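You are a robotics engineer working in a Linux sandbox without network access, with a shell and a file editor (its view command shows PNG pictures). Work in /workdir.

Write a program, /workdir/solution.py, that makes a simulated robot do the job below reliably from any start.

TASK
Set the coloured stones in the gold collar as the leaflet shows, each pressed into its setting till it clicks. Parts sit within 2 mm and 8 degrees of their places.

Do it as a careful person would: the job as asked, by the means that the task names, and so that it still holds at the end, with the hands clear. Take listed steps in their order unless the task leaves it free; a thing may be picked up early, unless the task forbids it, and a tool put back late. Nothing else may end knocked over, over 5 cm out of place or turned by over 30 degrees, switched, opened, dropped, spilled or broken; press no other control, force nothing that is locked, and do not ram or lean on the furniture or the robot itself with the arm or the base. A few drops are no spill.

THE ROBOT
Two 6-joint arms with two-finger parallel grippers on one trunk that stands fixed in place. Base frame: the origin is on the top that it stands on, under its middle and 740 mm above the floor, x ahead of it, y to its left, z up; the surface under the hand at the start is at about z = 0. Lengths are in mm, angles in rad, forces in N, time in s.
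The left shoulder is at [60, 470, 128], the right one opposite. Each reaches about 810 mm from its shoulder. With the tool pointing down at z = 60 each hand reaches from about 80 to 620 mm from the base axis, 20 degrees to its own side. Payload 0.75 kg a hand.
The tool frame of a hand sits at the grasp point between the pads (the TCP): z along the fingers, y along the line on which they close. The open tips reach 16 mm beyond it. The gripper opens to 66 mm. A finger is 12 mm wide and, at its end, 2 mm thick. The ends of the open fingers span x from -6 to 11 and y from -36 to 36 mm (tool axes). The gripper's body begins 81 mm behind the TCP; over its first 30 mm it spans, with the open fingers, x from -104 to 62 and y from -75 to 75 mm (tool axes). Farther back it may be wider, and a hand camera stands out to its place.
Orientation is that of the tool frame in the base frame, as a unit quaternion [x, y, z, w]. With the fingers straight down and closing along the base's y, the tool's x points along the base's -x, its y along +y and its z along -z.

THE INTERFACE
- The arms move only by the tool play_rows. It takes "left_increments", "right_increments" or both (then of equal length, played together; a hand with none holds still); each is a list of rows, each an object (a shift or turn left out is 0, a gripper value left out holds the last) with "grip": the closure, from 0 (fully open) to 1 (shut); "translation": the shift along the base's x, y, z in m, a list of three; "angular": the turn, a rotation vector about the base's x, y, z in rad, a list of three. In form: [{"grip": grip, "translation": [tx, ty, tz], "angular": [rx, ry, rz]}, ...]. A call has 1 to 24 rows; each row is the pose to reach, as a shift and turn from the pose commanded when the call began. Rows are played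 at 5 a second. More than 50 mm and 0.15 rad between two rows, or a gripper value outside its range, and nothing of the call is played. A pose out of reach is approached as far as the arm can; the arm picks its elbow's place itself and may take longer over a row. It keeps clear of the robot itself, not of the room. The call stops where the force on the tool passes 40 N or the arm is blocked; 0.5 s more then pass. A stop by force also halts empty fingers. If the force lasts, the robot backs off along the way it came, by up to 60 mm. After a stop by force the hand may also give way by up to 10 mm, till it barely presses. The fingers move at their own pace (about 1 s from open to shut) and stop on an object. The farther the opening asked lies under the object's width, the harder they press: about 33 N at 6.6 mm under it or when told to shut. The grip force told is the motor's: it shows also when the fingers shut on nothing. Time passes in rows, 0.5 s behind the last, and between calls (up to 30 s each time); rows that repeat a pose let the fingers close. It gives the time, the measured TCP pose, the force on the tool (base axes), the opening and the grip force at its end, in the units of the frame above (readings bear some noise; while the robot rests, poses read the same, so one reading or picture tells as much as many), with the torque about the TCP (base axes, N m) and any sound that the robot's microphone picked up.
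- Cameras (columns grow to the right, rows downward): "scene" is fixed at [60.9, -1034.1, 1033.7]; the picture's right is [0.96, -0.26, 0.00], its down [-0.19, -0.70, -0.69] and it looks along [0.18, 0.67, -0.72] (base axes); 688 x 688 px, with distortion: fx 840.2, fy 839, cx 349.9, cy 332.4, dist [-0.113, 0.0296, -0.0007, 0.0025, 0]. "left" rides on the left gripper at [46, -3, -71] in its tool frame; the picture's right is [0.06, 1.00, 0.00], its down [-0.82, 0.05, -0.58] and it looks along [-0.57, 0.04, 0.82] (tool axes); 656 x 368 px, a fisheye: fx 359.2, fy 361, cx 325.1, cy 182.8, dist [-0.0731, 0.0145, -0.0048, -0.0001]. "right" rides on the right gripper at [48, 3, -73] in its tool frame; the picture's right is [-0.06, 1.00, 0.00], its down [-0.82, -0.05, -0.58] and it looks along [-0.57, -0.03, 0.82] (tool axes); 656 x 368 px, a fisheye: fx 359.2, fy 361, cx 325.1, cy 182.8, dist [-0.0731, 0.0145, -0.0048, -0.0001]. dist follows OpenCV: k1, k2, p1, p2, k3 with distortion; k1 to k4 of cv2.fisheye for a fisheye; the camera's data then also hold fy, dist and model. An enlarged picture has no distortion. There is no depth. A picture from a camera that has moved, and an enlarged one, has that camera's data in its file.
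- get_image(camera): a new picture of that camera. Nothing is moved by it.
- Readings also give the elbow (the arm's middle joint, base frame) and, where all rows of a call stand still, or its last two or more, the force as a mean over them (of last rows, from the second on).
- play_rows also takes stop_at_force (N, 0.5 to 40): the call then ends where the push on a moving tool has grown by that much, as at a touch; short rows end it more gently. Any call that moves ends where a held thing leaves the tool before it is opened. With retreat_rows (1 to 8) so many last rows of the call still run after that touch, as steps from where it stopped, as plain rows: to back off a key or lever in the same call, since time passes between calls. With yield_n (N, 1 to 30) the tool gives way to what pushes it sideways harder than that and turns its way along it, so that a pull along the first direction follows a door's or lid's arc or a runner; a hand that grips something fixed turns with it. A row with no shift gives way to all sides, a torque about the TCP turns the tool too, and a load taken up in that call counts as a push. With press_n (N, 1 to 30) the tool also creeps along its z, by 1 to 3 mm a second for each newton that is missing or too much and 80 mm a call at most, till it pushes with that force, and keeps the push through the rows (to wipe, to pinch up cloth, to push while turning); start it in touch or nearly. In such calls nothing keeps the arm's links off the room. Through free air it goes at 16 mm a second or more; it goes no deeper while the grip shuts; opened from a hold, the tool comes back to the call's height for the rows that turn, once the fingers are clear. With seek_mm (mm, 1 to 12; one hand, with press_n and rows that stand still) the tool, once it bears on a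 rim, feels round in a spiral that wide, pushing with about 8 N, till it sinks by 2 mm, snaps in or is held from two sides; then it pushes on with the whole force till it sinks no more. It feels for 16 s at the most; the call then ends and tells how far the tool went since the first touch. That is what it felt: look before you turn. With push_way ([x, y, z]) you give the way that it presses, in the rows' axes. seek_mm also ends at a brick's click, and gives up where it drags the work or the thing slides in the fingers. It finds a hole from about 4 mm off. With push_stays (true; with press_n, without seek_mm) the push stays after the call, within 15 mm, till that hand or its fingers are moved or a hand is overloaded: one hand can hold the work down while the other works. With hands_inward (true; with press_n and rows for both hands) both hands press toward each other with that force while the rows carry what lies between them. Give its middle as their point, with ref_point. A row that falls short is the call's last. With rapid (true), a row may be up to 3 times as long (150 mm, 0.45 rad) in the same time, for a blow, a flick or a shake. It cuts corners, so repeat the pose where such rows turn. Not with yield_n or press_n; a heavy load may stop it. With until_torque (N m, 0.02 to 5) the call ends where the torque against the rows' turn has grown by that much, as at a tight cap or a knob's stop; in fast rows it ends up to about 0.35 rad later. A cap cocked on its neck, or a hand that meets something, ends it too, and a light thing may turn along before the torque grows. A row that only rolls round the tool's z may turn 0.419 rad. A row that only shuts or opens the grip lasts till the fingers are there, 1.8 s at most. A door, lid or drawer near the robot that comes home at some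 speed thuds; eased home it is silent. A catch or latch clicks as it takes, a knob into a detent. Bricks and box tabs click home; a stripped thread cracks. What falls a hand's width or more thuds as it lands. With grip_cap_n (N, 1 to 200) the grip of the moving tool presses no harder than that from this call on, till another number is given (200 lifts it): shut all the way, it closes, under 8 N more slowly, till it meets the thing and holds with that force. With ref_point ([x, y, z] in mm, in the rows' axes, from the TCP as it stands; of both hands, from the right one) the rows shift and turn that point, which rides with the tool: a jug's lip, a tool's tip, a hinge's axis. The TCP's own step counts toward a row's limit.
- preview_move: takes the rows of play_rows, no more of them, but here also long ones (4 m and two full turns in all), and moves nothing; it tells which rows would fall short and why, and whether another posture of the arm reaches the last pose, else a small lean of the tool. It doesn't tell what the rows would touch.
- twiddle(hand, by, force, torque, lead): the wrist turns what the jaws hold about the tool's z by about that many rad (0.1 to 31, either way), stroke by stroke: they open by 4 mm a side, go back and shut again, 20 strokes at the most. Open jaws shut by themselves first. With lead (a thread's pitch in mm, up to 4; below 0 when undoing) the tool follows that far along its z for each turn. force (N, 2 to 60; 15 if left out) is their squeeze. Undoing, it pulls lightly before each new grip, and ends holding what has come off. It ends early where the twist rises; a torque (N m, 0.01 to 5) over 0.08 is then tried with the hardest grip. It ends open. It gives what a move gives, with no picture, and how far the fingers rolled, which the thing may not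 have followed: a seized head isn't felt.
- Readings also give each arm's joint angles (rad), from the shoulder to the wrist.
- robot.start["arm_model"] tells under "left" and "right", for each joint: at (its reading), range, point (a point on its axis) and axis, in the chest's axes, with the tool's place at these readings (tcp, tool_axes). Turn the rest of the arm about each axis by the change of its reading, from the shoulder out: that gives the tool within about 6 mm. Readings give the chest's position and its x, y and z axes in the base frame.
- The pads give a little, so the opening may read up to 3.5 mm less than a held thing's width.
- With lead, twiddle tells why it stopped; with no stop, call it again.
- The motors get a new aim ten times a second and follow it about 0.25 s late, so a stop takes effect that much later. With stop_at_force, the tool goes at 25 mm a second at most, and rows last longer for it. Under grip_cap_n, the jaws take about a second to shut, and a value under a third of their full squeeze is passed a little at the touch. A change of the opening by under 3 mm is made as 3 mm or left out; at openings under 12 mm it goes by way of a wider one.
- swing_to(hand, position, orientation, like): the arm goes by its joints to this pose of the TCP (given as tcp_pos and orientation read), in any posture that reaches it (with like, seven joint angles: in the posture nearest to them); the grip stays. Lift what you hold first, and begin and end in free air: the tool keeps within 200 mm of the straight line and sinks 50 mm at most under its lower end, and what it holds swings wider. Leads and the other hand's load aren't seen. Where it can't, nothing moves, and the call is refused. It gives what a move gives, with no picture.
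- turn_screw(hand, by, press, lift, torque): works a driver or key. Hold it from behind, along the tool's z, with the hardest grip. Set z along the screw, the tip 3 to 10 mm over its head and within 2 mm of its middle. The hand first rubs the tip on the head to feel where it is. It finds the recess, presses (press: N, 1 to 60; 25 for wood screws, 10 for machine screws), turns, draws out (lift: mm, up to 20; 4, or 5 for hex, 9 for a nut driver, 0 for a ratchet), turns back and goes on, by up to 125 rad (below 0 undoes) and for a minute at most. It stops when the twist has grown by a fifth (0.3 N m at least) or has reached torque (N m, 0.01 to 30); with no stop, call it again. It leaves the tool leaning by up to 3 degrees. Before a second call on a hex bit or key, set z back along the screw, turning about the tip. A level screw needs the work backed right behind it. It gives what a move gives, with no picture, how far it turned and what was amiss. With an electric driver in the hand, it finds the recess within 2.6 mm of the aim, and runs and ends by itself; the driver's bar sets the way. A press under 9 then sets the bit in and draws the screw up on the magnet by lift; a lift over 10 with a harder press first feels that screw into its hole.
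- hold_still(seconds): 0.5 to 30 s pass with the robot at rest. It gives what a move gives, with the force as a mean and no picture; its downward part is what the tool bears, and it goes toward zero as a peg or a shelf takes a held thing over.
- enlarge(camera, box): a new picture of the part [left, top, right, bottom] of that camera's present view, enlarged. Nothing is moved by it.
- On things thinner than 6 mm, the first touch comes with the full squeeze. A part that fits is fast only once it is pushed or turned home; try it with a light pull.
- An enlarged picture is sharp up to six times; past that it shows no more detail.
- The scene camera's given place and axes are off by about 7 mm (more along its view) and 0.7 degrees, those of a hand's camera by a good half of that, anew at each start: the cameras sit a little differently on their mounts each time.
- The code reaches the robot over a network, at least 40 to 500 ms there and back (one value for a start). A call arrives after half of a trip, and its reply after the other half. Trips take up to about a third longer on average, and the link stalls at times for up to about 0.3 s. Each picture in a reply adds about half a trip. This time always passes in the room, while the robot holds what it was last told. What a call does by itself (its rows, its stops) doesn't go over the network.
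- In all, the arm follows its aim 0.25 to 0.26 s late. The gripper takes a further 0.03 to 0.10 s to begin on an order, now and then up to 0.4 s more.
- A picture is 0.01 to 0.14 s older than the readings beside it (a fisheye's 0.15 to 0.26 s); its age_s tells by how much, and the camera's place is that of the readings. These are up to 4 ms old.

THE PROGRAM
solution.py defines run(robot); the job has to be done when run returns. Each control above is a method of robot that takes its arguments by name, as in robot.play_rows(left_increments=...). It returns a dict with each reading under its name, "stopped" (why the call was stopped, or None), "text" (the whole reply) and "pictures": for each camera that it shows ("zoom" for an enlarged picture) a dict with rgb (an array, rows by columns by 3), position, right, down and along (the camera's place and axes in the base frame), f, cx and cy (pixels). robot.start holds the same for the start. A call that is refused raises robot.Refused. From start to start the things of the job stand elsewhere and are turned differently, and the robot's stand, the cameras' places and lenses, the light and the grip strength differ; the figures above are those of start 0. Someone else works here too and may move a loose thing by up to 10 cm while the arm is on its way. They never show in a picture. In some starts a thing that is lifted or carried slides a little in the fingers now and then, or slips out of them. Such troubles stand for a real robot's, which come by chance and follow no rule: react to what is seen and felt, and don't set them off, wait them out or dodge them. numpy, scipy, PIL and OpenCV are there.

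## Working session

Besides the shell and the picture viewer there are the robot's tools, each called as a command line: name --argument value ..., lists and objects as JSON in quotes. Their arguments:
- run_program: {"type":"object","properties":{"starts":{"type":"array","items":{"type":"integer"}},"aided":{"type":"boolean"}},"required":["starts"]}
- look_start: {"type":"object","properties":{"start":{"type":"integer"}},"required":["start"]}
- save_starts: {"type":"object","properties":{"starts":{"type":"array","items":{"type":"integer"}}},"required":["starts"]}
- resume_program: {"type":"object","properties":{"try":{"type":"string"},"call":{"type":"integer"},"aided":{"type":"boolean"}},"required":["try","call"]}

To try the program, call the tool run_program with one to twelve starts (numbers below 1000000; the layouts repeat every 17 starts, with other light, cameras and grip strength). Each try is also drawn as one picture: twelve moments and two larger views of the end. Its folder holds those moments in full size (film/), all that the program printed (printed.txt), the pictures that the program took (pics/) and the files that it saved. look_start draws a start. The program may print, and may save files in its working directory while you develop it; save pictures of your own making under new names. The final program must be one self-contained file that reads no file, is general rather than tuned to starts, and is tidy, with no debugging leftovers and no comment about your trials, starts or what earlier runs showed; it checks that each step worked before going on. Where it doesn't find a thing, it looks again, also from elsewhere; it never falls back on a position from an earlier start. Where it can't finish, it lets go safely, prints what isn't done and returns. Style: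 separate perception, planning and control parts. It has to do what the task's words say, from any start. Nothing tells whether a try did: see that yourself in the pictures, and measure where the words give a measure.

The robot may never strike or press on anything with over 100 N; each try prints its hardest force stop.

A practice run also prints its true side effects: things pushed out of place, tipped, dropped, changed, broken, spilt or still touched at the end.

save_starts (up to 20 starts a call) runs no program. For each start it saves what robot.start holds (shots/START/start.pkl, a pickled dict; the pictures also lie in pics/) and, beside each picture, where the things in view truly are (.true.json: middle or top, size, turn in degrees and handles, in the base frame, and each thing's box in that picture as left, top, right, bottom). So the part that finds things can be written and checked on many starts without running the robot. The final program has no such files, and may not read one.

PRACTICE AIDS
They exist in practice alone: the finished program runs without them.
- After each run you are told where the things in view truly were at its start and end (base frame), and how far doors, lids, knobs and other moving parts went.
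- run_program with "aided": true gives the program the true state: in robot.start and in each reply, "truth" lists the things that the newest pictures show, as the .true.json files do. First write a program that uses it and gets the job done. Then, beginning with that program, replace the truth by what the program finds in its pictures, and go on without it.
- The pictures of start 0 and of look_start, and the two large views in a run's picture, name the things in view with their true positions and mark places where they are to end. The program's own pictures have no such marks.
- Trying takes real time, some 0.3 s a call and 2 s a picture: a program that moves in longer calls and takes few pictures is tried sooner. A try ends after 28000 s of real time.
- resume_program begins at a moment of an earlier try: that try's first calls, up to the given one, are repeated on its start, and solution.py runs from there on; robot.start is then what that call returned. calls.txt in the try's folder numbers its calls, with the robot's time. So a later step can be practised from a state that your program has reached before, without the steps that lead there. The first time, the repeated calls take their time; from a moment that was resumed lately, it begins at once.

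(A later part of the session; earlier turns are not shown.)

View /workdir/runs/031_start1004/film.png

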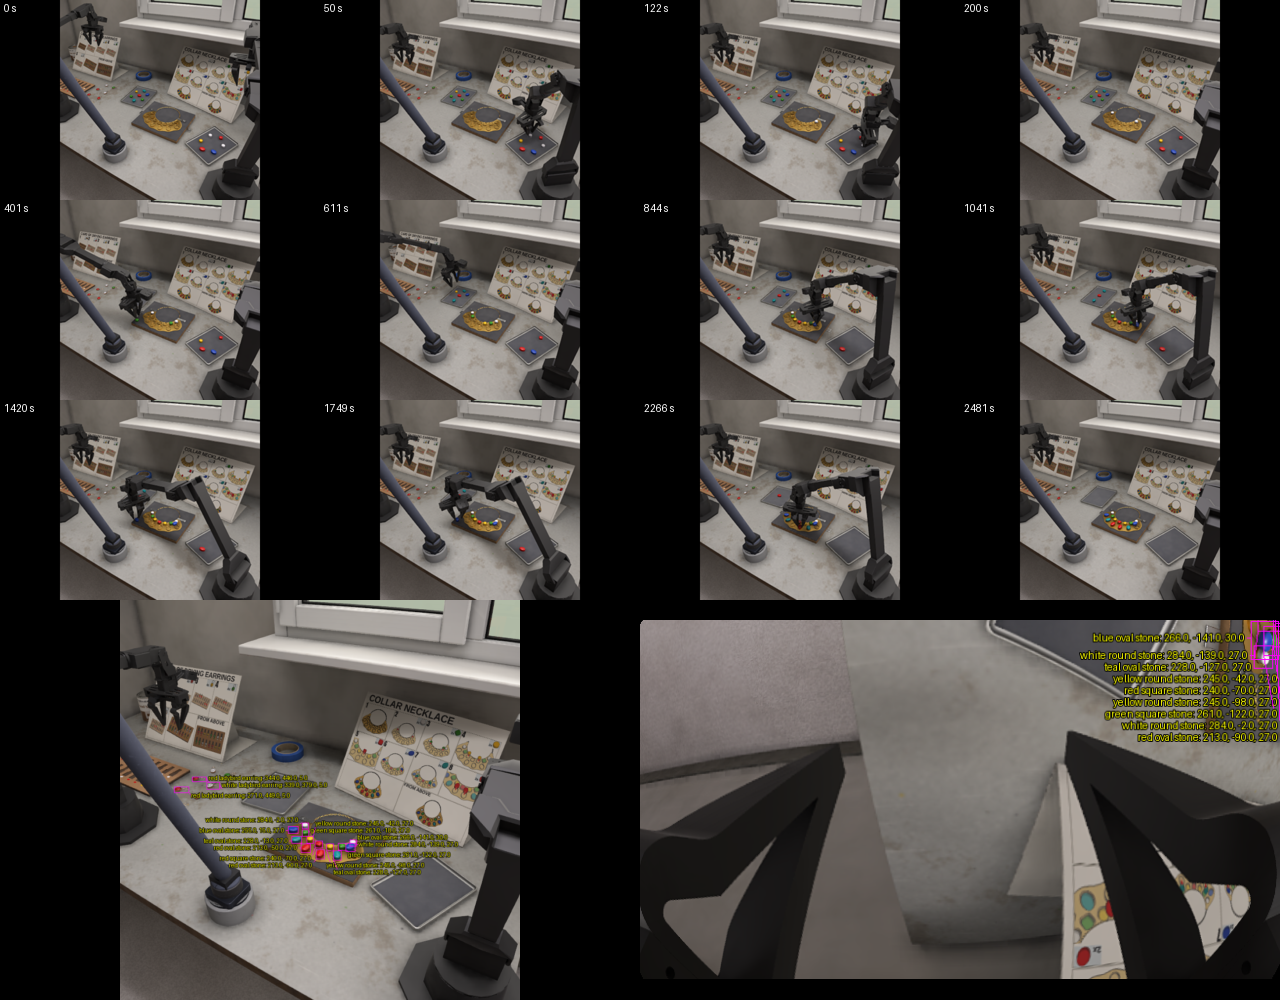

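```bash
cd /workdir; cat src/g_job.py
```

```text
class Jeweller:
    """Does the job. The arm nearer to the collar sets the stones; the other one passes some to it."""

    def __init__(self, robot):
        self.robot = robot
        self.arms = [Arm(robot, "left"), Arm(robot, "right")]
        self.settings = [Setting(colour, shape, radius, np.radians(angle))
                         for colour, shape, radius, angles in LEAFLET for angle in angles]
        self.stones, self.last_seen, self.places, self.bumps, self.fallen = [], [], [], [], set()
        self.collar = self.setter = self.working = None

    def work(self):
        for arm in sorted(self.arms, key=lambda arm: abs(arm.grip[1, 3])):
            with reported("making room"):
                arm.move(plan_parking(arm), Arm.FULL_OPENING)
        self.locate_collar()
        for setting in self.settings:
            for _ in range(8):
                with reported(setting):
                    self.fill(setting)
                    break
                self.recover()

    def fill(self, setting):
        if not setting.filled:
            stone = self.find(setting.kind)
            arm, yaw = self.arm_for(stone.place), yaw_of(self.collar @ setting.local)
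            for _ in range(5):
                self.pick(arm, stone, yaw)
                if arm is self.setter and np.allclose(arm.load.frame[:3, :3], DOWN, atol=0.1):
                    break
                stone, arm = self.put_down(arm), self.setter
            else:
                raise Setback("the stone could not be taken upright")
            self.insert(setting)
        if not setting.clicked:
            self.press_home(setting)
        print(f"{setting}: clicked")

    # --- Sharing the bench ---

    def arm_for(self, place):
        if distance(place, self.setter.shoulder) < Arm.REACH - 25:
            return self.setter
        return min(self.arms, key=lambda arm: distance(place, arm.shoulder))

    def use(self, arm):
        """Park the other arm and make this one ready."""
        if self.working not in (None, arm):
            self.park()
        self.working = arm
        if not arm.calibration.sightings:
            self.calibrate(arm)

    def park(self):
        self.working.rise(CARRY_HEIGHT + 25)
        self.working.move(plan_parking(self.working), Arm.FULL_OPENING)
        self.working = None

    def recover(self):
        """Bring the working hand back to a known state: empty and above the work."""
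        arm = self.working
        if arm is None:
            return
        with reported("putting the stone down"):
            if arm.holds():
                self.put_down(arm)
        if arm.load:
            self.fallen.add(arm.load.colour)
            self.last_seen, opening, arm.load = [arm.grip[:3, 3]], arm.load.width() + 7, None
            with reported("letting go"):
                arm.set_opening(opening)
        with reported("lifting the hand"):
            arm.rise(CARRY_HEIGHT + 15)

    # --- Finding the collar ---

    def bench_views(self):
        """Views of the bench: the scene camera's, each hand's, and the scene camera's again."""
        for arm in (None, *self.arms, None):
            if arm is None:
                yield View(self.robot.get_image(camera="scene")["pictures"]["scene"])
            else:
                arm.move(plan_lookout(arm))
                view = arm.look()
                arm.move(plan_parking(arm))
                yield view

    def locate_collar(self):
        for view in self.bench_views():
            rough, score = find_collar(view, (300, 0), 330, np.radians(np.arange(-180, 180, 6)))
            if score > 0.45:
                yaws = yaw_of(rough) + np.radians(np.arange(-5, 6))
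                self.collar = find_collar(view, rough[:2, 3], 10, yaws)[0]
                self.setter = min(self.arms, key=lambda arm: distance(rough[:3, 3], arm.shoulder))
                self.places = search_places(self.collar)
                return
        raise Setback("the collar is not in view")

    def sight_collar(self, arm, view, start, spread, widths, pivot):
        """The collar's frame as this view shows it, or None."""
        hidden = arm.hidden(view)
        standing = [(self.collar @ setting.local, setting.shape) for setting in self.settings if setting.filled]
        if arm.load:
            standing.append((arm.held.frame, arm.load.shape))
        cover_stones(hidden, view, standing)
        empty = [setting for setting in self.settings if not setting.filled]
        fit = fit_collar(view, start, spread, widths, hidden, empty, pivot)
        return fit.frame if fit.share >= 0.5 and fit.matched >= 50 else None

    def sight_setting(self, setting, learn=True):
        """A setting's frame as the setter's camera shows it now; its calibration may learn from that."""
        arm, view, seat = self.setter, self.setter.look(), self.collar @ setting.local
        collar = self.sight_collar(arm, view, self.collar, [2, 2, 2, 0.01, 0.01, 0.01], (12, 8, 4, 3, 2),
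                                   setting.local[:3, 3])
        if collar is None:
            return seat
        seen = inverse(view.camera) @ collar @ setting.local
        if learn:
            arm.calibration.add(arm.joints, seen, seat)
        return arm.calibration.camera(arm.joints) @ seen

    def calibrate(self, arm):
        """Learn where the arm's fingers and camera truly are by looking at the collar from several sides."""
        bib, yaw = transform(self.collar, BIB_MIDDLE), yaw_of(self.collar)
        ahead = yaw if arm is self.setter else np.arctan2(*(bib - arm.shoulder)[1::-1])
        brightest = 0
        for height, turn in ((120, 0), (90, 1), (90, -1), (70, 0.5), (140, -0.5), (100, 1.5), (100, -1.5)):
            grip = plan_view(arm, self.collar, bib, height, ahead + turn)
            if grip is None or len(arm.calibration.sightings) >= 3:
                continue
            arm.move(grip, Arm.FULL_OPENING)
            view = arm.look()
            fingers = copy(view)
            fingers.rgb = brightest = np.maximum(brightest, view.rgb)
            fit = fit_fingers(fingers, arm.grip, arm.opening)
            if fit.share > 0.7:
                arm.calibration.grip_in_camera = inverse(view.camera) @ fit.frame
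            rough, _ = find_collar(view, self.collar[:2, 3], 56, yaw + np.radians(np.arange(-10, 11, 2)), 0.8)
            for start in (rough, self.collar):
                spread, widths = [10, 10, 10, 0.06, 0.06, 0.06], (20, 14, 8, 4, 3, 2)
                collar = self.sight_collar(arm, view, start, spread, widths, BIB_MIDDLE)
                if collar is not None:
                    arm.calibration.add(arm.joints, inverse(view.camera) @ collar @ pose(BIB_MIDDLE),
                                        self.collar @ pose(BIB_MIDDLE))
                    break
        if not arm.calibration.sightings:
            raise Setback(f"the {arm.side} camera does not make out the collar")

    # --- Finding stones ---

    def find(self, kind):
        """A loose stone of this kind, searching the bench if none is known."""
        while self.last_seen:
            self.survey(self.last_seen.pop())
        for _ in range(len(self.places)):
            if any(stone.kind == kind for stone in self.stones):
                break
            self.places.append(self.places.pop(0))
            self.survey(self.places[-1])
        if not any(stone.kind == kind for stone in self.stones):
            self.fallen.add(kind[0])
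            raise Setback("no such stone was found")
        return min((stone for stone in self.stones if stone.kind == kind),
                   key=lambda stone: distance(stone.place, transform(self.collar, BIB_MIDDLE)))

    def loose_patches(self, view, middle, radius):
        """The patches near middle that are not stones in their settings."""
        seats = [transform(self.collar @ setting.local, [0, 0, 0]) for setting in self.settings if setting.filled]
        return [(colour, place) for colour, place in stone_patches(view, self.collar, middle, radius + 15)
                if distance(place, middle) < radius and all(distance(place, seat) > 10 for seat in seats)]

    def ways(self, colour):
        return (STANDING, LEANING, *OVERTURNED) if colour in self.fallen else (STANDING,)

    def note(self, stone):
        self.stones = [known for known in self.stones if distance(known.place, stone.place) > 12] + [stone]

    def survey(self, middle):
        """Look over the bench round middle and note the stones there."""
        arm = min(self.arms, key=lambda arm: distance(middle, arm.shoulder))
        self.use(arm)
        grip = plan_view(arm, self.collar, middle, 180, yaw_of(self.collar))
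        if grip is None:
            return
        arm.rise(CARRY_HEIGHT + 15)
        arm.move(grip, Arm.FULL_OPENING)
        places = [place for _, place in self.loose_patches(arm.look(), middle, 170)]
        while places:
            group = [place for place in places if distance(place, places[0]) < 130]
            places = [place for place in places if distance(place, places[0]) >= 130]
            view = arm.look(np.vstack([around(place, 22) for place in group]))
            hidden = arm.hidden(view)
            for colour, place in self.loose_patches(view, middle, 170):
                stone = recognise(view, colour, place, hidden, self.ways(colour))
                if stone:
                    self.note(stone)

    def sight_stone(self, arm, stone, radius):
        """The stone as the hand's camera shows it now, and the obstacles round it."""
        view = arm.look(around(stone.place, radius))
        hidden = arm.hidden(view)
        places = [place for colour, place in self.loose_patches(view, stone.place, radius) if colour == stone.colour]
        ways = self.ways(stone.colour) if stone.upright else OVERTURNED
        for place in sorted(places, key=lambda place: distance(place, stone.place)):
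            seen = recognise(view, stone.colour, place, hidden, ways, least=0.45)
            if seen and seen.kind == stone.kind:
                return seen, obstacles_around(view, seen, hidden)
        raise Setback("the stone is not where it was")

    # --- Handling stones ---

    def pick(self, arm, stone, best_yaw):
        """Take a stone, looking at it again from above and, if it stands upright, from close by."""
        self.use(arm)
        self.stones.remove(stone)
        self.last_seen = [stone.place]
        lean = 0.0 if arm is self.setter else PASSING_LEAN
        standing = stone if stone.upright else stone.at(lying_frame(stone.place, best_yaw, 0))
        grasp = plan_grasp(arm, self.collar, standing, np.zeros((0, 3)), best_yaw, lean)
        arm.rise(CARRY_HEIGHT + 10)
        arm.move(backed(grasp.grip, CARRY_HEIGHT + 15 - grasp.grip[2, 3]), Arm.FULL_OPENING)
        stone, obstacles = self.sight_stone(arm, stone, 50)
        grasp = plan_grasp(arm, self.collar, stone, np.vstack([obstacles, *self.bumps]), yaw_of(grasp.grip), lean)
        if np.linalg.norm(difference(grasp.grip, arm.grip)[3:]) > 0.3:
            arm.move(backed(grasp.grip, CARRY_HEIGHT + 5 - grasp.grip[2, 3]), grasp.opening)
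        arm.move(backed(grasp.grip, 16), grasp.opening)
        if stone.upright:
            stone, _ = self.sight_stone(arm, stone, 24)
            if not stone.upright:
                self.note(stone)
                self.pick(arm, stone, best_yaw)
                return
        self.take(arm, stone, grasp.hold)
        self.last_seen, self.bumps = [], []

    def take(self, arm, stone, hold):
        """From just above a stone, lower the open fingers round it and shut them."""
        frame = stone.frame_like(arm.grip @ hold)
        grip = frame @ inverse(hold)
        extra = -0.3
        for shift in (0, 0, 0, 2.5, -2.5):
            arm.approach(grip @ pose([shift, 0, 0]), 8)
            arm.lower(arm.grip[2, 3] - grip[2, 3] + extra)
            short = arm.grip[2, 3] - grip[2, 3]
            if -2.2 < short < 1.2 or short > 7:
                break
            extra += 0.6 * np.clip(short, -2, 2)
        if short > 1.5:
            self.bumps += [transform(grip, [0, side * (stone.width(grip) / 2 + 2), 0]) for side in (-1, 1)]
            raise Setback("the fingers did not get down beside the stone")
        arm.set_opening(0)
        middle = transform(inverse(arm.grip), stone.place) * [1, 0, 1]
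        pitch = rotation_vector(arm.grip[:3, :3].T @ grip[:3, :3])[1]
        held = pose(middle, rotation([0, pitch, 0]) @ hold[:3, :3]) @ pose([0, 0, -STONE_HEIGHT / 2])
        arm.load = stone.at(held)
        if not arm.holds():
            raise Setback("the fingers did not close on the stone")

    def carry(self, arm, frame):
        """Take the held stone, just clear of everything, to above this frame."""
        arm.rise(CARRY_HEIGHT + GRIP_HEIGHT)
        arm.move(raised(frame, CARRY_HEIGHT - arm.load.at(frame).bottom) @ inverse(arm.load.frame))
        if not arm.holds():
            raise Setback("the stone slipped out of the fingers")

    def let_go(self, arm):
        """Open the fingers just clear of the held stone and lift them; gives the stone as it was left."""
        stone = arm.held
        arm.set_opening(arm.load.width() + 6)
        arm.load = None
        arm.rise(arm.grip[2, 3] + 22)
        return stone

    def put_down(self, arm):
        """Set the held stone down on the board, and give it as it lies there."""
        taken = [stone.place for stone in self.stones]
        for _ in range(3):
            frame = plan_rest(arm, self.collar, taken)
            self.carry(arm, frame)
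            arm.move(raised(frame, 5) @ inverse(arm.load.frame))
            arm.lower(arm.held.bottom - BOARD_TOP + 3)
            if arm.held.bottom < BOARD_TOP + 9:
                stone = self.let_go(arm)
                self.note(stone)
                return stone
            taken.append(arm.held.place)
        raise Setback("there is no free place on the board")

    def measure_load(self, arm):
        """See how the stone sits between the fingers."""
        view = arm.look(around(arm.held.place, 19))
        frame = fit_held_stone(view, arm.held, arm.hidden(view))
        if frame is None:
            raise Setback("the stone does not sit well in the fingers")
        arm.load.frame = inverse(arm.grip) @ frame

    def insert(self, setting):
        """Lower the held stone into its setting and let go of it."""
        arm, seat = self.setter, self.collar @ setting.local
        arm.clicked = False
        for _ in range(2):
            self.carry(arm, seat @ pose([setting.radius - 38, 0, 0]))
            self.measure_load(arm)
            self.carry(arm, seat)
            aim = pose([*NUDGES[setting.misses % len(NUDGES)], BEZEL_HEIGHT])
            arm.approach(self.sight_setting(setting) @ aim, 3.5, arm.load.frame)
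            rim = self.sight_setting(setting) @ aim
            arm.line_up(rim[:3, 3], arm.load.frame, 0.35)
            arm.lower(arm.held.frame[2, 3] - rim[2, 3] + 6)
            grip = inverse(self.sight_setting(setting, learn=False)) @ arm.grip
            foot = (grip @ arm.load.frame)[:3, 3]
            if foot[2] > BEZEL_HEIGHT + 4:
                self.put_down(arm)
                self.lift_out(setting)
                raise Setback("a stone already lay in the setting")
            sunk = foot[2] < BEZEL_HEIGHT - 1.7 or grip[2, 3] < BEZEL_HEIGHT + 1.4
            if arm.clicked or (sunk and np.hypot(*foot[:2]) < 1.2):
                setting.filled, setting.clicked = True, arm.clicked
                self.let_go(arm)
                return
            setting.misses += 1
            print(f"{setting}: the stone met the bezel's rim")
        raise Setback("the stone does not go into its setting")

    def go_over(self, setting, opening):
        """Bring the setter's empty fingers over a setting, and give the setting's frame."""
        arm, seat = self.setter, self.collar @ setting.local
        self.use(arm)
        if distance(arm.grip[:3, 3], seat[:3, 3]) > 10:
            arm.rise(CARRY_HEIGHT + 10)
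            arm.move(down_pose(transform(seat, [0, 0, 30]), yaw_of(seat)))
        arm.set_opening(opening)
        return self.sight_setting(setting)

    def press_home(self, setting):
        """Press on the stone with the shut fingers till it clicks."""
        arm = self.setter
        seat = self.go_over(setting, 0)
        top = down_pose(transform(seat, [0, 0, STONE_HEIGHT + 2]), yaw_of(seat))
        arm.clicked = False
        for _ in range(3):
            arm.approach(top, 4)
            arm.lower(arm.grip[2, 3] - top[2, 3] + 6)
            if not arm.clicked and arm.grip[2, 3] < top[2, 3] - 3.5:
                setting.filled, self.last_seen = False, [top[:3, 3]]
                raise Setback("the stone is not in its setting")
            with reported(setting):
                arm.press(36)
            setting.clicked = arm.clicked
            arm.rise(CARRY_HEIGHT + 10)
            if setting.clicked:
                return
        self.fallen.add(setting.colour)
        self.lift_out(setting)
        raise Setback("no click was heard")

    def lift_out(self, setting):
        """Take a stone that lies loose in a setting and put it on the board."""
        seat = self.go_over(setting, 2 * setting.shape.half_width + 9)
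        setting.filled, self.last_seen = False, [seat[:3, 3]]
        self.take(self.setter, Stone(setting.colour, setting.shape, raised(seat, 1.5)),
                  pose([0, 0, GRIP_HEIGHT], DOWN))
        self.put_down(self.setter)

    def finish(self):
        """Let go, take the hands away and tell what is left undone."""
        self.recover()
        if self.working:
            with reported("parking"):
                self.park()
        undone = [str(setting) for setting in self.settings if not setting.clicked]
        print("Not done: " + "; ".join(undone) if undone else "All stones are set and have clicked.")


def run(robot):
    jeweller = Jeweller(robot)
    try:
        with reported("The job was given up"):
            jeweller.work()
    finally:
        jeweller.finish()
```

```bash
cd /workdir; cat src/f_motion.py src/e_arm.py
```

```text
SHOULDER = np.eye(6)[1]


class Arm:
    """One arm with its camera, steered joint by joint and by where its grip frame truly is."""

    STIFFNESS = np.array([45, 330, 280, 10, 40, 10]) * 1e3
    SHAKE = (0.02, -0.016, 0.012, -0.009, 0.006, -0.004, 0.0)
    FULL_OPENING = 66.0
    REACH = 585.0

    def __init__(self, robot, side):
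        self.robot, self.side = robot, side
        self.lens = View(robot.start["pictures"][side])
        self.kinematics = Kinematics(robot.start, side)
        self.calibration = Calibration(self.kinematics, self.lens.given)
        self.load, self.clicked = None, False
        self.read(robot.start)
        self.aim, self.lag = self.joints, Lag(self.kinematics, self.joints)

    def read(self, reply):
        def reading(name):
            return np.array(reply[f"{self.side}_{name}"], float)

        tool = pose(reading("tcp_pos"), Rotation.from_quat(reading("orientation")).as_matrix())
        near = reading("joint angles")[self.kinematics.used]
        self.joints = solve_joints(self.kinematics.forward, tool, near)[0]
        self.opening, self.push = float(reading("opening")), float(reading("contact_force")[2])
        self.clicked |= any(word in str(reply.get("heard")) for word in ("snap", "click"))

    def forward(self, joints, offset=np.eye(4)):
        """The true frame that lies at offset from the grip frame, and its Jacobian."""
        return self.calibration.forward(joints, self.calibration.grip_in_camera @ offset)

    @property
    def shoulder(self):
        return self.kinematics.points[1] + self.calibration.errors[6:9]

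    @property
    def grip(self):
        return self.forward(self.joints)[0]

    @property
    def held(self):
        """The load, with its frame in the base frame."""
        return self.load.at(self.grip @ self.load.frame)

    def posture(self, goal):
        """Joint angles that put the grip frame at goal, or None where it is out of reach."""
        bearing = np.arctan2(*(goal[:3, 3] - self.shoulder)[1::-1])
        base, roll = np.sign(self.kinematics.axes[[0, 5], 2]) * [bearing, wrap(yaw_of(goal) - bearing)]
        guess = np.array([base, 0.2, 1.7, 0, 1.2, roll])
        joints, miss = solve_joints(self.forward, goal, guess)
        low, high = self.kinematics.limits.T
        return joints if miss < 0.5 and (low + 0.08 < joints).all() and (joints < high - 0.08).all() else None

    def reaches(self, goal):
        """Whether the grip frame gets to goal from above without the arm meeting the robot's body."""
        above, below = self.posture(raised(goal, 40)), self.posture(raised(goal, -8))
        if above is None or below is None or self.posture(backed(goal, 40)) is None:
            return False
        path = [*np.linspace(self.joints, above, 14)[1:], below]
        reply = self.robot.preview_move(**self.rows([self.lag.aim(joints) for joints in path]))
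        return "fall short" not in reply["text"]

    def hidden(self, view):
        return finger_mask(view, self.grip, self.opening)

    def look(self, points=None):
        """A picture from the hand's camera: the whole view, or enlarged round these points."""
        if points is None:
            picture = self.robot.get_image(camera=self.side)["pictures"][self.side]
        else:
            self.lens.camera = self.calibration.camera(self.joints)
            box = self.lens.box_around(points)
            picture = self.robot.enlarge(camera=self.side, box=box)["pictures"]["zoom"]
        view = View(picture)
        self.joints = self.calibration.joints_of(view.given, self.joints)
        view.camera = self.calibration.camera(self.joints)
        return view

    def rows(self, aims, opening=None):
        """The joints' aims as the rows of a call."""
        origin = self.kinematics.forward(self.aim)[0]
        steps = [difference(self.kinematics.forward(aim)[0], origin) for aim in aims]
        rows = [{"translation": (step[:3] / 1000).tolist(), "angular": step[3:].tolist()} for step in steps]
        if opening is not None:
            rows[0]["grip"] = float(np.clip(1 - opening / self.FULL_OPENING, 0, 1))
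        return {f"{self.side}_increments": rows}

    def play(self, aims, opening=None):
        for first in range(0, len(aims), 24):
            chunk = aims[first:first + 24]
            try:
                reply = self.robot.play_rows(**self.rows(chunk, opening))
            except self.robot.Refused as refusal:
                raise Setback(f"the {self.side} arm's move was refused: {refusal}") from refusal
            self.read(reply)
            self.aim = chunk[-1]
            if reply["stopped"] or "out of reach" in reply["text"]:
                self.aim = self.lag.aim(self.joints)
                self.lag.doubt_command()
                raise Setback(f"the {self.side} arm was stopped: {reply['stopped'] or 'out of reach'}")

    def move(self, goal, opening=None, stride=30.0):
        """Take the grip frame to goal, its height changing evenly on the way."""
        end = self.posture(goal)
        if end is None:
            raise Setback(f"a place is out of the {self.side} arm's reach")
        start, height = self.joints, self.grip[2, 3]
        tools = [self.kinematics.forward(joints)[0] for joints in np.linspace(start, end, 9)]
        steps = np.array([difference(*pair) for pair in zip(tools[1:], tools)])
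        count = int(8 * max(np.linalg.norm(steps[:, :3], axis=1).max() / stride,
                            np.linalg.norm(steps[:, 3:], axis=1).max() / 0.115)) + 1
        path = [start]
        for share in np.arange(1, count + 1) / count:
            joints = start + share * (end - start)
            frame = self.forward(joints)[0]
            frame[2, 3] = height + share * (goal[2, 3] - height)
            path.append(solve_joints(self.forward, frame, joints)[0])
        directions = np.clip(np.diff(path, axis=0) / 0.001, -1, 1)
        aims = [self.lag.aim(*pair) for pair in zip(path[1:], directions)]
        self.play([self.lag.aim(start, directions[0]), *aims, aims[-1], self.lag.aim(end)], opening)
        moved = (np.abs(directions[-1]) == 1) & ((self.joints - start) * directions[-1] > 0.005)
        self.lag.learn(aims[-1], self.joints, directions[-1], moved)

    def set_opening(self, opening):
        self.play([self.aim] * 3, opening)

    def rise(self, height):
        """Go up till the grip frame is at least this high: straight up, as far as the arm reaches."""
        grip = self.grip
        if grip[2, 3] < height - 3:
            inward = unit(self.shoulder[:2] - grip[:2, 3])
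            goals = [pose([*(inward * pull), height - grip[2, 3]]) @ grip for pull in (0, 8, 20, 40)]
            self.move(next((goal for goal in goals if self.posture(goal) is not None), goals[0]))

    def approach(self, goal, height, offset=np.eye(4), tolerance=0.8):
        """Take the frame at offset to this height, from where the shoulder alone lowers it to goal."""
        joints = self.posture(goal @ inverse(offset))
        if joints is None:
            raise Setback(f"a place is out of the {self.side} arm's reach")
        self.move(self.forward(joints + height * SHOULDER / self.forward(joints)[1][2, 1])[0])
        self.line_up(goal[:3, 3], offset, tolerance)

    def line_up(self, target, offset, tolerance):
        """Trim the wrist till the shoulder alone would lower the frame at offset onto target.

        A fading shake leaves a joint in the middle of its play, where it then stays.
        """
        bias = np.zeros(6)
        for _ in range(12):
            frame, jacobian = self.forward(self.joints, offset)
            way = jacobian[:3, 1] / jacobian[2, 1]
            miss = target - frame[:3, 3] - way * (target[2] - frame[2, 3])
            if np.linalg.norm(miss) < tolerance:
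                return
            change = np.r_[0, 0, 0, np.linalg.solve(jacobian[:2, 3:5], miss[:2]), 0]
            trimmed = np.abs(change) > 0.001
            end = self.joints + change
            aim = np.where(trimmed, self.lag.aim(end) - bias, self.aim)
            self.play([aim + trimmed * swing for swing in self.SHAKE])
            bias += 0.6 * trimmed * (self.joints - end)

    def lower(self, depth):
        """Let the shoulder alone lower the hand by depth, or till it rests on something."""
        per_mm = SHOULDER / -self.forward(self.joints)[1][2, 1]
        aim = np.where(SHOULDER, self.lag.aim(self.joints, SHOULDER), self.aim)
        self.play([aim + per_mm * depth * share for share in (0.1, 0.4, 0.7, 1, 1)])

    def press(self, most):
        """Press straight down ever harder, till a click is heard or the force is most; then ease off."""
        resting = self.aim
        per_newton = -self.forward(self.joints)[1][2] / self.STIFFNESS
        for force in np.arange(5, most + 1, 4):
            if self.clicked or self.push > most - 4:
                break
            self.play([resting + force * per_newton] * 2)
        self.play([resting])

    def holds(self):
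        """Whether the shut fingers stand as far apart as their load is wide."""
        return self.load is not None and -4.5 < self.opening - self.load.width() < 1.5
# ---------------------------------------------------------------------------
# Control
# ---------------------------------------------------------------------------

TURN_WEIGHT = np.r_[1, 1, 1, 200, 200, 200]


class Setback(Exception):
    """A step did not work out."""


@contextmanager
def reported(step):
    """Print why a step did not work out, be it a setback or a fit that broke down, and go on."""
    try:
        yield
    except (Setback, ValueError, cv2.error) as reason:
        print(f"{step}: {reason}")


class Kinematics:
    """An arm's chain of joints, from the robot's model of it."""

    def __init__(self, start, side):
        model = start["arm_model"][side]
        self.used = [i for i, axis in enumerate(model["axis"]) if np.linalg.norm(axis) > 0.5]
        chest = pose(start["chest position"], orthonormal(np.array(start["chest axes"]).T))
        self.home = np.array(model["at"], float)[self.used]
        self.limits = np.array(model["range"], float)[self.used]
        self.points = transform(chest, np.array(model["point"])[self.used])
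        self.axes = unit(np.array(model["axis"], float)[self.used]) @ chest[:3, :3].T
        self.tool = chest @ pose(model["tcp"], orthonormal(np.array(model["tool_axes"]).T))

    def forward(self, joints, offset=np.eye(4)):
        """The frame that lies at offset from the tool, and its Jacobian."""
        moved, axes, points = np.eye(4), [], []
        for axis, point, turn in zip(self.axes, self.points, joints - self.home):
            axes.append(moved[:3, :3] @ axis)
            points.append(transform(moved, point))
            turned = rotation(axis * turn)
            moved = moved @ pose(point - turned @ point, turned)
        frame = moved @ self.tool @ offset
        axes = np.array(axes)
        return frame, np.vstack([np.cross(axes, frame[:3, 3] - points).T, axes.T])


def damped_inverse(jacobian, damping):
    """Gives the joints' steps for a step of the tool; they stay small even with the arm stretched."""
    weighted = TURN_WEIGHT[:, None] * jacobian
    return np.linalg.solve(weighted.T @ weighted + damping ** 2 * np.eye(6), weighted.T) * TURN_WEIGHT


def solve_joints(forward, goal, joints):
    """Joint angles near joints for which forward gives goal, and the distance that remains."""
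    for _ in range(60):
        frame, jacobian = forward(joints)
        error = difference(goal, frame)
        if np.abs(TURN_WEIGHT * error).max() < 0.005:
            break
        step = damped_inverse(jacobian, 2) @ error
        joints = joints + step * 0.3 / max(np.abs(step).max(), 0.3)
    return joints, float(np.linalg.norm(TURN_WEIGHT * error))


class Calibration:
    """How an arm's true grip frame and camera follow from its joint readings.

    The errors are: the joints' zeros (6), the arm's place (3), the camera's turn (3) and shift
    (3) on the hand, and the sag of shoulder and elbow per 100 mm of lever (2).
    """

    SPREAD = np.r_[0.02, 0.02, 0.02, 0.04, 0.04, 0.05, 20, 20, 12, [0.008] * 3, [5] * 3, 0.002, 0.002]

    def __init__(self, kinematics, given_camera):
        self.kinematics = kinematics
        self.mount = inverse(kinematics.tool) @ given_camera
        self.grip_in_camera = inverse(self.mount) @ pose(TIP_IN_TOOL)
        self.errors = np.zeros(len(self.SPREAD))
        self.sightings = []

    def joints_of(self, given_camera, near):
        return solve_joints(lambda q: self.kinematics.forward(q, self.mount), given_camera, near)[0]

    def forward(self, joints, offset, errors=None):
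        """The true frame that lies at offset from the camera, and its Jacobian."""
        errors = self.errors if errors is None else errors
        levers = self.kinematics.forward(joints)[1][2, 1:3]
        joints = joints + errors[:6] + np.r_[0, -levers / 100 * errors[15:], 0, 0, 0]
        mount = self.mount @ step_pose(np.r_[errors[12:15], errors[9:12]])
        frame, jacobian = self.kinematics.forward(joints, mount @ offset)
        return pose(errors[6:9]) @ frame, jacobian

    def camera(self, joints):
        return self.forward(joints, np.eye(4))[0]

    def add(self, joints, point, seen):
        """Take in that the frame at offset point from the camera truly lay at seen."""
        self.sightings.append((joints, point, seen))
        noise = np.r_[0.6, 0.6, 0.6, 0.004, 0.004, 0.004]

        def residuals(errors):
            misses = [difference(seen, self.forward(joints, point, errors)[0]) / noise
                      for joints, point, seen in self.sightings]
            return np.concatenate(misses + [errors / self.SPREAD])

        self.errors = least_squares(residuals, self.errors, x_scale=self.SPREAD, loss="soft_l1",
                                    f_scale=3, max_nfev=12).x


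class Lag:
    """How far an arm's soft joints come to rest from their aims, learnt from every move.

    Its terms are: a shift of the commanded pose (3) and, for each joint, an offset, the sag per
    100 mm of lever, the play that friction gives it, and the play's growth per 100 mm of lever.
    """

    GUESS = np.r_[np.zeros(9), 0, 5, 4, 0, 0, 0, 2, 13, 10, 5, 5.5, 2, 0, 1.6, 0, 0, 0, 0] / 1000
    SPREAD = np.r_[10, 10, 20, np.r_[[8] * 6, 0, 3, 3, 0, 0, 0, 2, 5, 4, 2, 2, 2, 0, 1, 0, 0, 0, 0] / 1000]
    DRIFT = np.r_[0.3, 0.3, 0.3, [0.001] * 6, np.zeros(18)]

    def __init__(self, kinematics, joints):
        self.kinematics = kinematics
        self.values, self.covariance = self.GUESS, np.diag(self.SPREAD ** 2)
        self.learn(joints, joints, np.zeros(6), np.ones(6, bool), 0.01)

    def terms(self, joints, directions):
        jacobian = self.kinematics.forward(joints)[1]
        levers = -jacobian[2] / 100
        return np.hstack([damped_inverse(jacobian, 8)[:, :3], np.eye(6), np.diag(levers),
                          -np.diag(directions), -np.diag(directions * levers)])

    def aim(self, joints, directions=np.zeros(6)):
        """The aim that brings joints here when they move in these directions; 0 is amid the play."""
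        return joints - self.terms(joints, directions) @ self.values

    def learn(self, aim, joints, directions, moved, noise=0.003):
        terms = self.terms(joints, directions)[moved]
        surprise = (joints - aim)[moved] - terms @ self.values
        covariance = self.covariance + np.diag(self.DRIFT ** 2)
        expected = terms @ covariance @ terms.T + noise ** 2 * np.eye(len(terms))
        gain = covariance @ terms.T @ np.linalg.inv(expected)
        most = 3 * np.sqrt(np.diag(expected))
        self.values = self.values + gain @ np.clip(surprise, -most, most)
        kept = np.eye(len(covariance)) - gain @ terms
        self.covariance = kept @ covariance @ kept.T + noise ** 2 * gain @ gain.T

    def doubt_command(self):
        """After a call that ended early, the commanded pose is known only roughly."""
        self.covariance = self.covariance + np.diag(np.r_[[15.0 ** 2] * 3, [0.005 ** 2] * 6, np.zeros(18)])
```

```bash
cd /workdir; sed -n 405,490p runs/031_start1004/calls.txt | cut -c1-200; ls runs/031_start1004/pics | grep -E '^4[0-9][0-9]_.*png' | tr '\n' ' '
```

```text
405 748.0 s play_rows
406 748.4 s get_image
407 751.6 s play_rows
408 752.0 s get_image
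409 753.8 s play_rows
410 755.6 s play_rows
411 757.4 s play_rows
412 757.8 s get_image
413 760.6 s play_rows
414 763.0 s play_rows
415 765.3 s play_rows
416 767.2 s play_rows
417 768.6 s play_rows
418 769.8 s play_rows
419 771.6 s play_rows
420 772.1 s preview_move
421 776.1 s play_rows
422 776.5 s enlarge
423 777.4 s preview_move
424 779.3 s play_rows
425 779.8 s enlarge
426 781.9 s play_rows
427 784.3 s play_rows
428 786.6 s play_rows
429 789.0 s play_rows
430 790.9 s play_rows
431 792.6 s play_rows
432 794.6 s play_rows
433 798.2 s play_rows
434 798.6 s enlarge
435 801.1 s play_rows
436 801.5 s get_image
437 804.8 s play_rows
438 807.1 s play_rows
439 809.5 s play_rows
440 811.8 s play_rows
441 812.2 s get_image
442 815.6 s play_rows
443 818.0 s play_rows
444 820.3 s play_rows
445 822.7 s play_rows
446 825.0 s play_rows
447 827.4 s play_rows
448 829.7 s play_rows
449 831.6 s play_rows
450 832.0 s get_image
451 834.0 s play_rows
452 835.7 s play_rows
453 837.6 s play_rows
454 838.1 s get_image
455 841.3 s play_rows
456 843.6 s play_rows
457 845.6 s play_rows
458 846.9 s play_rows
459 848.3 s play_rows
460 849.6 s play_rows
461 850.9 s play_rows
462 852.3 s play_rows
463 853.6 s play_rows
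464 855.0 s play_rows
465 856.5 s play_rows
466 857.8 s play_rows
467 859.6 s play_rows
468 861.4 s play_rows
469 863.7 s play_rows
470 865.6 s play_rows
471 866.9 s play_rows
472 868.2 s play_rows
473 869.8 s play_rows
474 871.5 s play_rows
475 873.3 s play_rows
476 875.6 s play_rows
477 877.9 s play_rows
478 879.9 s play_rows
479 881.2 s play_rows
480 882.6 s play_rows
481 884.0 s play_rows
482 885.3 s play_rows
483 886.7 s play_rows
484 888.1 s play_rows
485 889.4 s play_rows
486 890.7 s play_rows
487 891.9 s play_rows
488 893.6 s play_rows
489 895.6 s play_rows
490 896.1 s get_image
401_zoom.png 415_zoom.png 418_right.png 420_right.png 423_right.png 427_right.png 438_zoom.png 441_zoom.png 448_zoom.png 450_right.png 456_right.png 458_right.png 462_right.png 473_zoom.png 476_zoom.png 485_zoom.png 488_right.png 493_right.png 
```

```bash
cd /workdir; grep -nE 'get_image|enlarge' runs/031_start1004/calls.txt | awk '{print $1,$2,$4}' | sed -n 48,100p | tr '\n' ';'; echo; ls runs/031_start1004/pics | grep png | sort -n | sed -n 50,105p | tr '\n' ' '; echo; head -5 runs/031_start1004/calls.txt; cat runs/031_start1004/pics/450_right.json | head -40; cat tmp/s2.py; cat dev.py
```

```text
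291:291 545.6 get_image;294:294 551.5 get_image;298:298 557.6 get_image;311:311 580.0 get_image;312:312 580.8 enlarge;315:315 586.7 get_image;316:316 587.6 enlarge;317:317 588.6 enlarge;318:318 589.4 enlarge;322:322 598.5 get_image;323:323 599.2 enlarge;326:326 603.5 get_image;327:327 604.3 enlarge;328:328 606.1 enlarge;331:331 611.9 enlarge;334:334 615.0 enlarge;350:350 651.0 enlarge;353:353 653.9 enlarge;367:367 682.0 enlarge;369:369 684.6 get_image;371:371 687.6 get_image;374:374 693.4 get_image;378:378 699.5 get_image;389:389 717.1 enlarge;392:392 720.4 enlarge;398:398 732.4 enlarge;400:400 735.2 get_image;406:406 748.4 get_image;408:408 752.0 get_image;412:412 757.8 get_image;422:422 776.5 enlarge;425:425 779.8 enlarge;434:434 798.6 enlarge;436:436 801.5 get_image;441:441 812.2 get_image;450:450 832.0 get_image;454:454 838.1 get_image;490:490 896.1 get_image;498:498 911.3 get_image;499:499 912.1 enlarge;500:500 913.0 enlarge;504:504 928.0 enlarge;507:507 933.5 enlarge;527:527 979.2 enlarge;530:530 983.5 enlarge;542:542 1012.0 enlarge;544:544 1015.2 get_image;548:548 1023.4 get_image;551:551 1029.6 get_image;554:554 1034.3 enlarge;556:556 1037.2 get_image;561:561 1048.0 get_image;567:567 1061.5 get_image;
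330_right.png 335_right.png 339_right.png 343_right.png 356_right.png 358_zoom.png 361_right.png 362_zoom.png 363_zoom.png 364_zoom.png 368_left.png 369_zoom.png 372_left.png 373_zoom.png 374_zoom.png 378_zoom.png 381_zoom.png 398_zoom.png 401_zoom.png 415_zoom.png 418_right.png 420_right.png 423_right.png 427_right.png 438_zoom.png 441_zoom.png 448_zoom.png 450_right.png 456_right.png 458_right.png 462_right.png 473_zoom.png 476_zoom.png 485_zoom.png 488_right.png 493_right.png 502_right.png 506_right.png 544_right.png 552_right.png 553_zoom.png 554_zoom.png 558_zoom.png 561_zoom.png 582_zoom.png 585_zoom.png 598_zoom.png 600_right.png 604_right.png 607_right.png 610_zoom.png 612_right.png 618_right.png 624_right.png 635_zoom.png 638_zoom.png 
1 2.2 s play_rows
2 4.8 s play_rows
3 5.3 s get_image
4 6.2 s preview_move
5 11.4 s play_rows
{"position": [194.2, -65.8, 135.7], "right": [0.1073, 0.9939, 0.0271], "down": [0.8198, -0.1038, 0.5632], "along": [0.5626, -0.0382, -0.8259], "f": 359.2, "cx": 325.1, "cy": 182.8, "fy": 361.0, "dist": [-0.0731, 0.0145, -0.0048, -0.0001], "model": "fisheye", "age_s": 0.194}exec(open('/workdir/off.py').read())
ims=[]
for a in sys.argv[1:]:
    run,i=a.split(':');L,M=load(run);v=V(L[int(i)]);ims.append(cv2.resize(v.rgb.astype(np.uint8),(320,320),interpolation=cv2.INTER_AREA))
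save(ims)
import pickle,time,sys,traceback
np.set_printoptions(suppress=True,linewidth=200,precision=2)
LOG=[];MOVES=[];OUT=open('dev.txt','w');T0=time.time()
DEG=np.r_[1,1,1,57.3,57.3,57.3]
_print=print
def dev(*a): _print(*a,file=OUT,flush=True)
def print(*a):
    dev('>>',*a)
    if not str(a[0]).endswith('clicked'): _print(*a)
class Spy:
    def __init__(s,robot): s._r=robot;s.start=robot.start;s.Refused=robot.Refused;s.last=None;s.n=0
    def __getattr__(s,n):
        f=getattr(s._r,n)
        def g(**k):
            r=f(**k);s.last=r;s.n+=1
            odd=[l for l in r['text'].split('\n') if not l.startswith(('left_','right_','chest','time','truth','every row','stops so far','right joints','left joints')) and n not in('enlarge','get_image')]
            if odd: dev('   TEXT',s.n,[o[:300] for o in odd])
            return r
        return g
def wrapm(cls,name,after):
    f=getattr(cls,name)
    def g(self,*a,**k):
        r=f(self,*a,**k);after(self,r,*a,**k);return r
    setattr(cls,name,g)
def _look(self,v,points=None):
    r=self.robot.last;tag=sys._getframe(2).f_code.co_name;tag=tag if tag!='sight_setting' else ('sits' if not sys._getframe(2).f_locals['learn'] else sys._getframe(4).f_code.co_name);pic=dict(list(r['pictures'].values())[0]);pic['rgb']=cv2.imencode('.png',np.asarray(pic['rgb']))[1]
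    LOG.append(dict(tag=tag,call=self.robot.n,side=self.side,pic=pic,camera=v.camera,joints=self.joints,opening=self.opening,truth=r.get('truth'),grip=self.grip,load=copy(self.load) and (self.load.colour,self.load.shape.name,self.load.frame.copy()),collar=JOB.collar,filled=[x.filled for x in JOB.settings]))
    dev(f' [{len(LOG)-1}] call {self.robot.n} {self.side} {tag}',truth_of(self) if tag not in('survey','calibrate') else '')
wrapm(Arm,'look',_look)
def _mv(self,r,goal,*a,**k):
    d=difference(self.grip,goal);MOVES.append((self.side,self.joints,self.posture(goal),self.lag.values,d,sys._getframe(2).f_code.co_name))
    if np.linalg.norm(d[:3])>4: dev('  move off',d*DEG,sys._getframe(2).f_code.co_name)
wrapm(Arm,'move',_mv)
def truth_of(arm):
    T=[t for t in arm.robot.last.get('truth') or [] if t['name'].endswith('stone')]
    t=min(T,key=lambda t:np.linalg.norm(t['centre']-arm.grip[:3,3]),default=None)
    return t and (t['name'],t['centre'],t['yaw'],t['tilt'])
def _lower(self,r,depth):
    f=self.grip@self.load.frame if self.load else self.grip
    near=min((JOB.collar@x.local for x in JOB.settings),key=lambda s:distance(s[:3,3],f[:3,3]))
    dev('  lowered',round(depth,1),transform(inverse(near),f[:3,3]),self.push,sys._getframe(2).f_code.co_name)
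wrapm(Arm,'lower',_lower)
def _lu(self,r,target,offset,tolerance=0):
    f,j=self.forward(self.joints,offset);way=j[:3,1]/j[2,1];dev('  lined',target-f[:3,3]-way*(target[2]-f[2,3]),'call',self.robot.n)
wrapm(Arm,'line_up',_lu)
def _play(self,r,*a,**k):
    if sys._getframe(2).f_code.co_name=='press': dev('    push',round(self.push),round(self.grip[2,3],1),self.clicked)
wrapm(Arm,'play',_play)
LEARN=[]
wrapm(Lag,'learn',lambda s,r,*a:LEARN.append((float(np.sign(s.kinematics.points[1][1])),)+a))
def _ss(self,r,setting,learn=True):
    if not learn: dev('  SITS',setting.shape.name,transform(inverse(r),(self.setter.grip@self.setter.load.frame)[:3,3]),'gripz',self.setter.load.frame[2,3].round(1))
wrapm(Jeweller,'sight_setting',_ss)
def wrapf(name,after):
    f=globals()[name]
    def g(*a,**k):
        r=f(*a,**k);after(r,*a,**k);return r
    globals()[name]=g
wrapf('fit_collar',lambda r,v,st,sp,w,h,e,piv:dev('  collar',difference(r.frame@pose(piv),JOB.collar@pose(piv))*DEG,r.matched,round(r.share,2)))
wrapf('fit_fingers',lambda r,v,g,o:dev('  fingers',(inverse(g)@r.frame)[:3,3],round(r.share,2)))
wrapf('recognise',lambda r,v,c,p,h,f,least=0:dev('  rec',c,p.round(),r and (r.shape.name,r.place.round(1),round(np.degrees(np.arctan2(r.frame[1,0],r.frame[0,0]))),'tilt',round(np.degrees(np.arccos(np.clip(r.frame[2,2],-1,1)))),round(r.misfit,2))) if r or c!='white' else None)
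wrapf('fit_held_stone',lambda r,v,st,h:dev('  load',r is not None and ((inverse(st.frame)@r)[:3,3],np.degrees(rotation_vector((inverse(st.frame)@r)[:3,:3])))))
wrapm(Jeweller,'take',lambda s,r,arm,*a:dev('  picked',arm.load,arm.load.frame[:3,3],arm.opening,'call',s.robot.n))
def run(robot):
    global JOB
    robot=Spy(robot);JOB=Jeweller(robot)
    try:
        try: JOB.work()
        except Setback as e: print(e)
        JOB.finish()
    finally:
        pickle.dump((LOG,MOVES),open('log.pkl','wb'));pickle.dump(LEARN,open('learn.pkl','wb'));dev('real',round(time.time()-T0),'cpu',round(time.process_time()))
```

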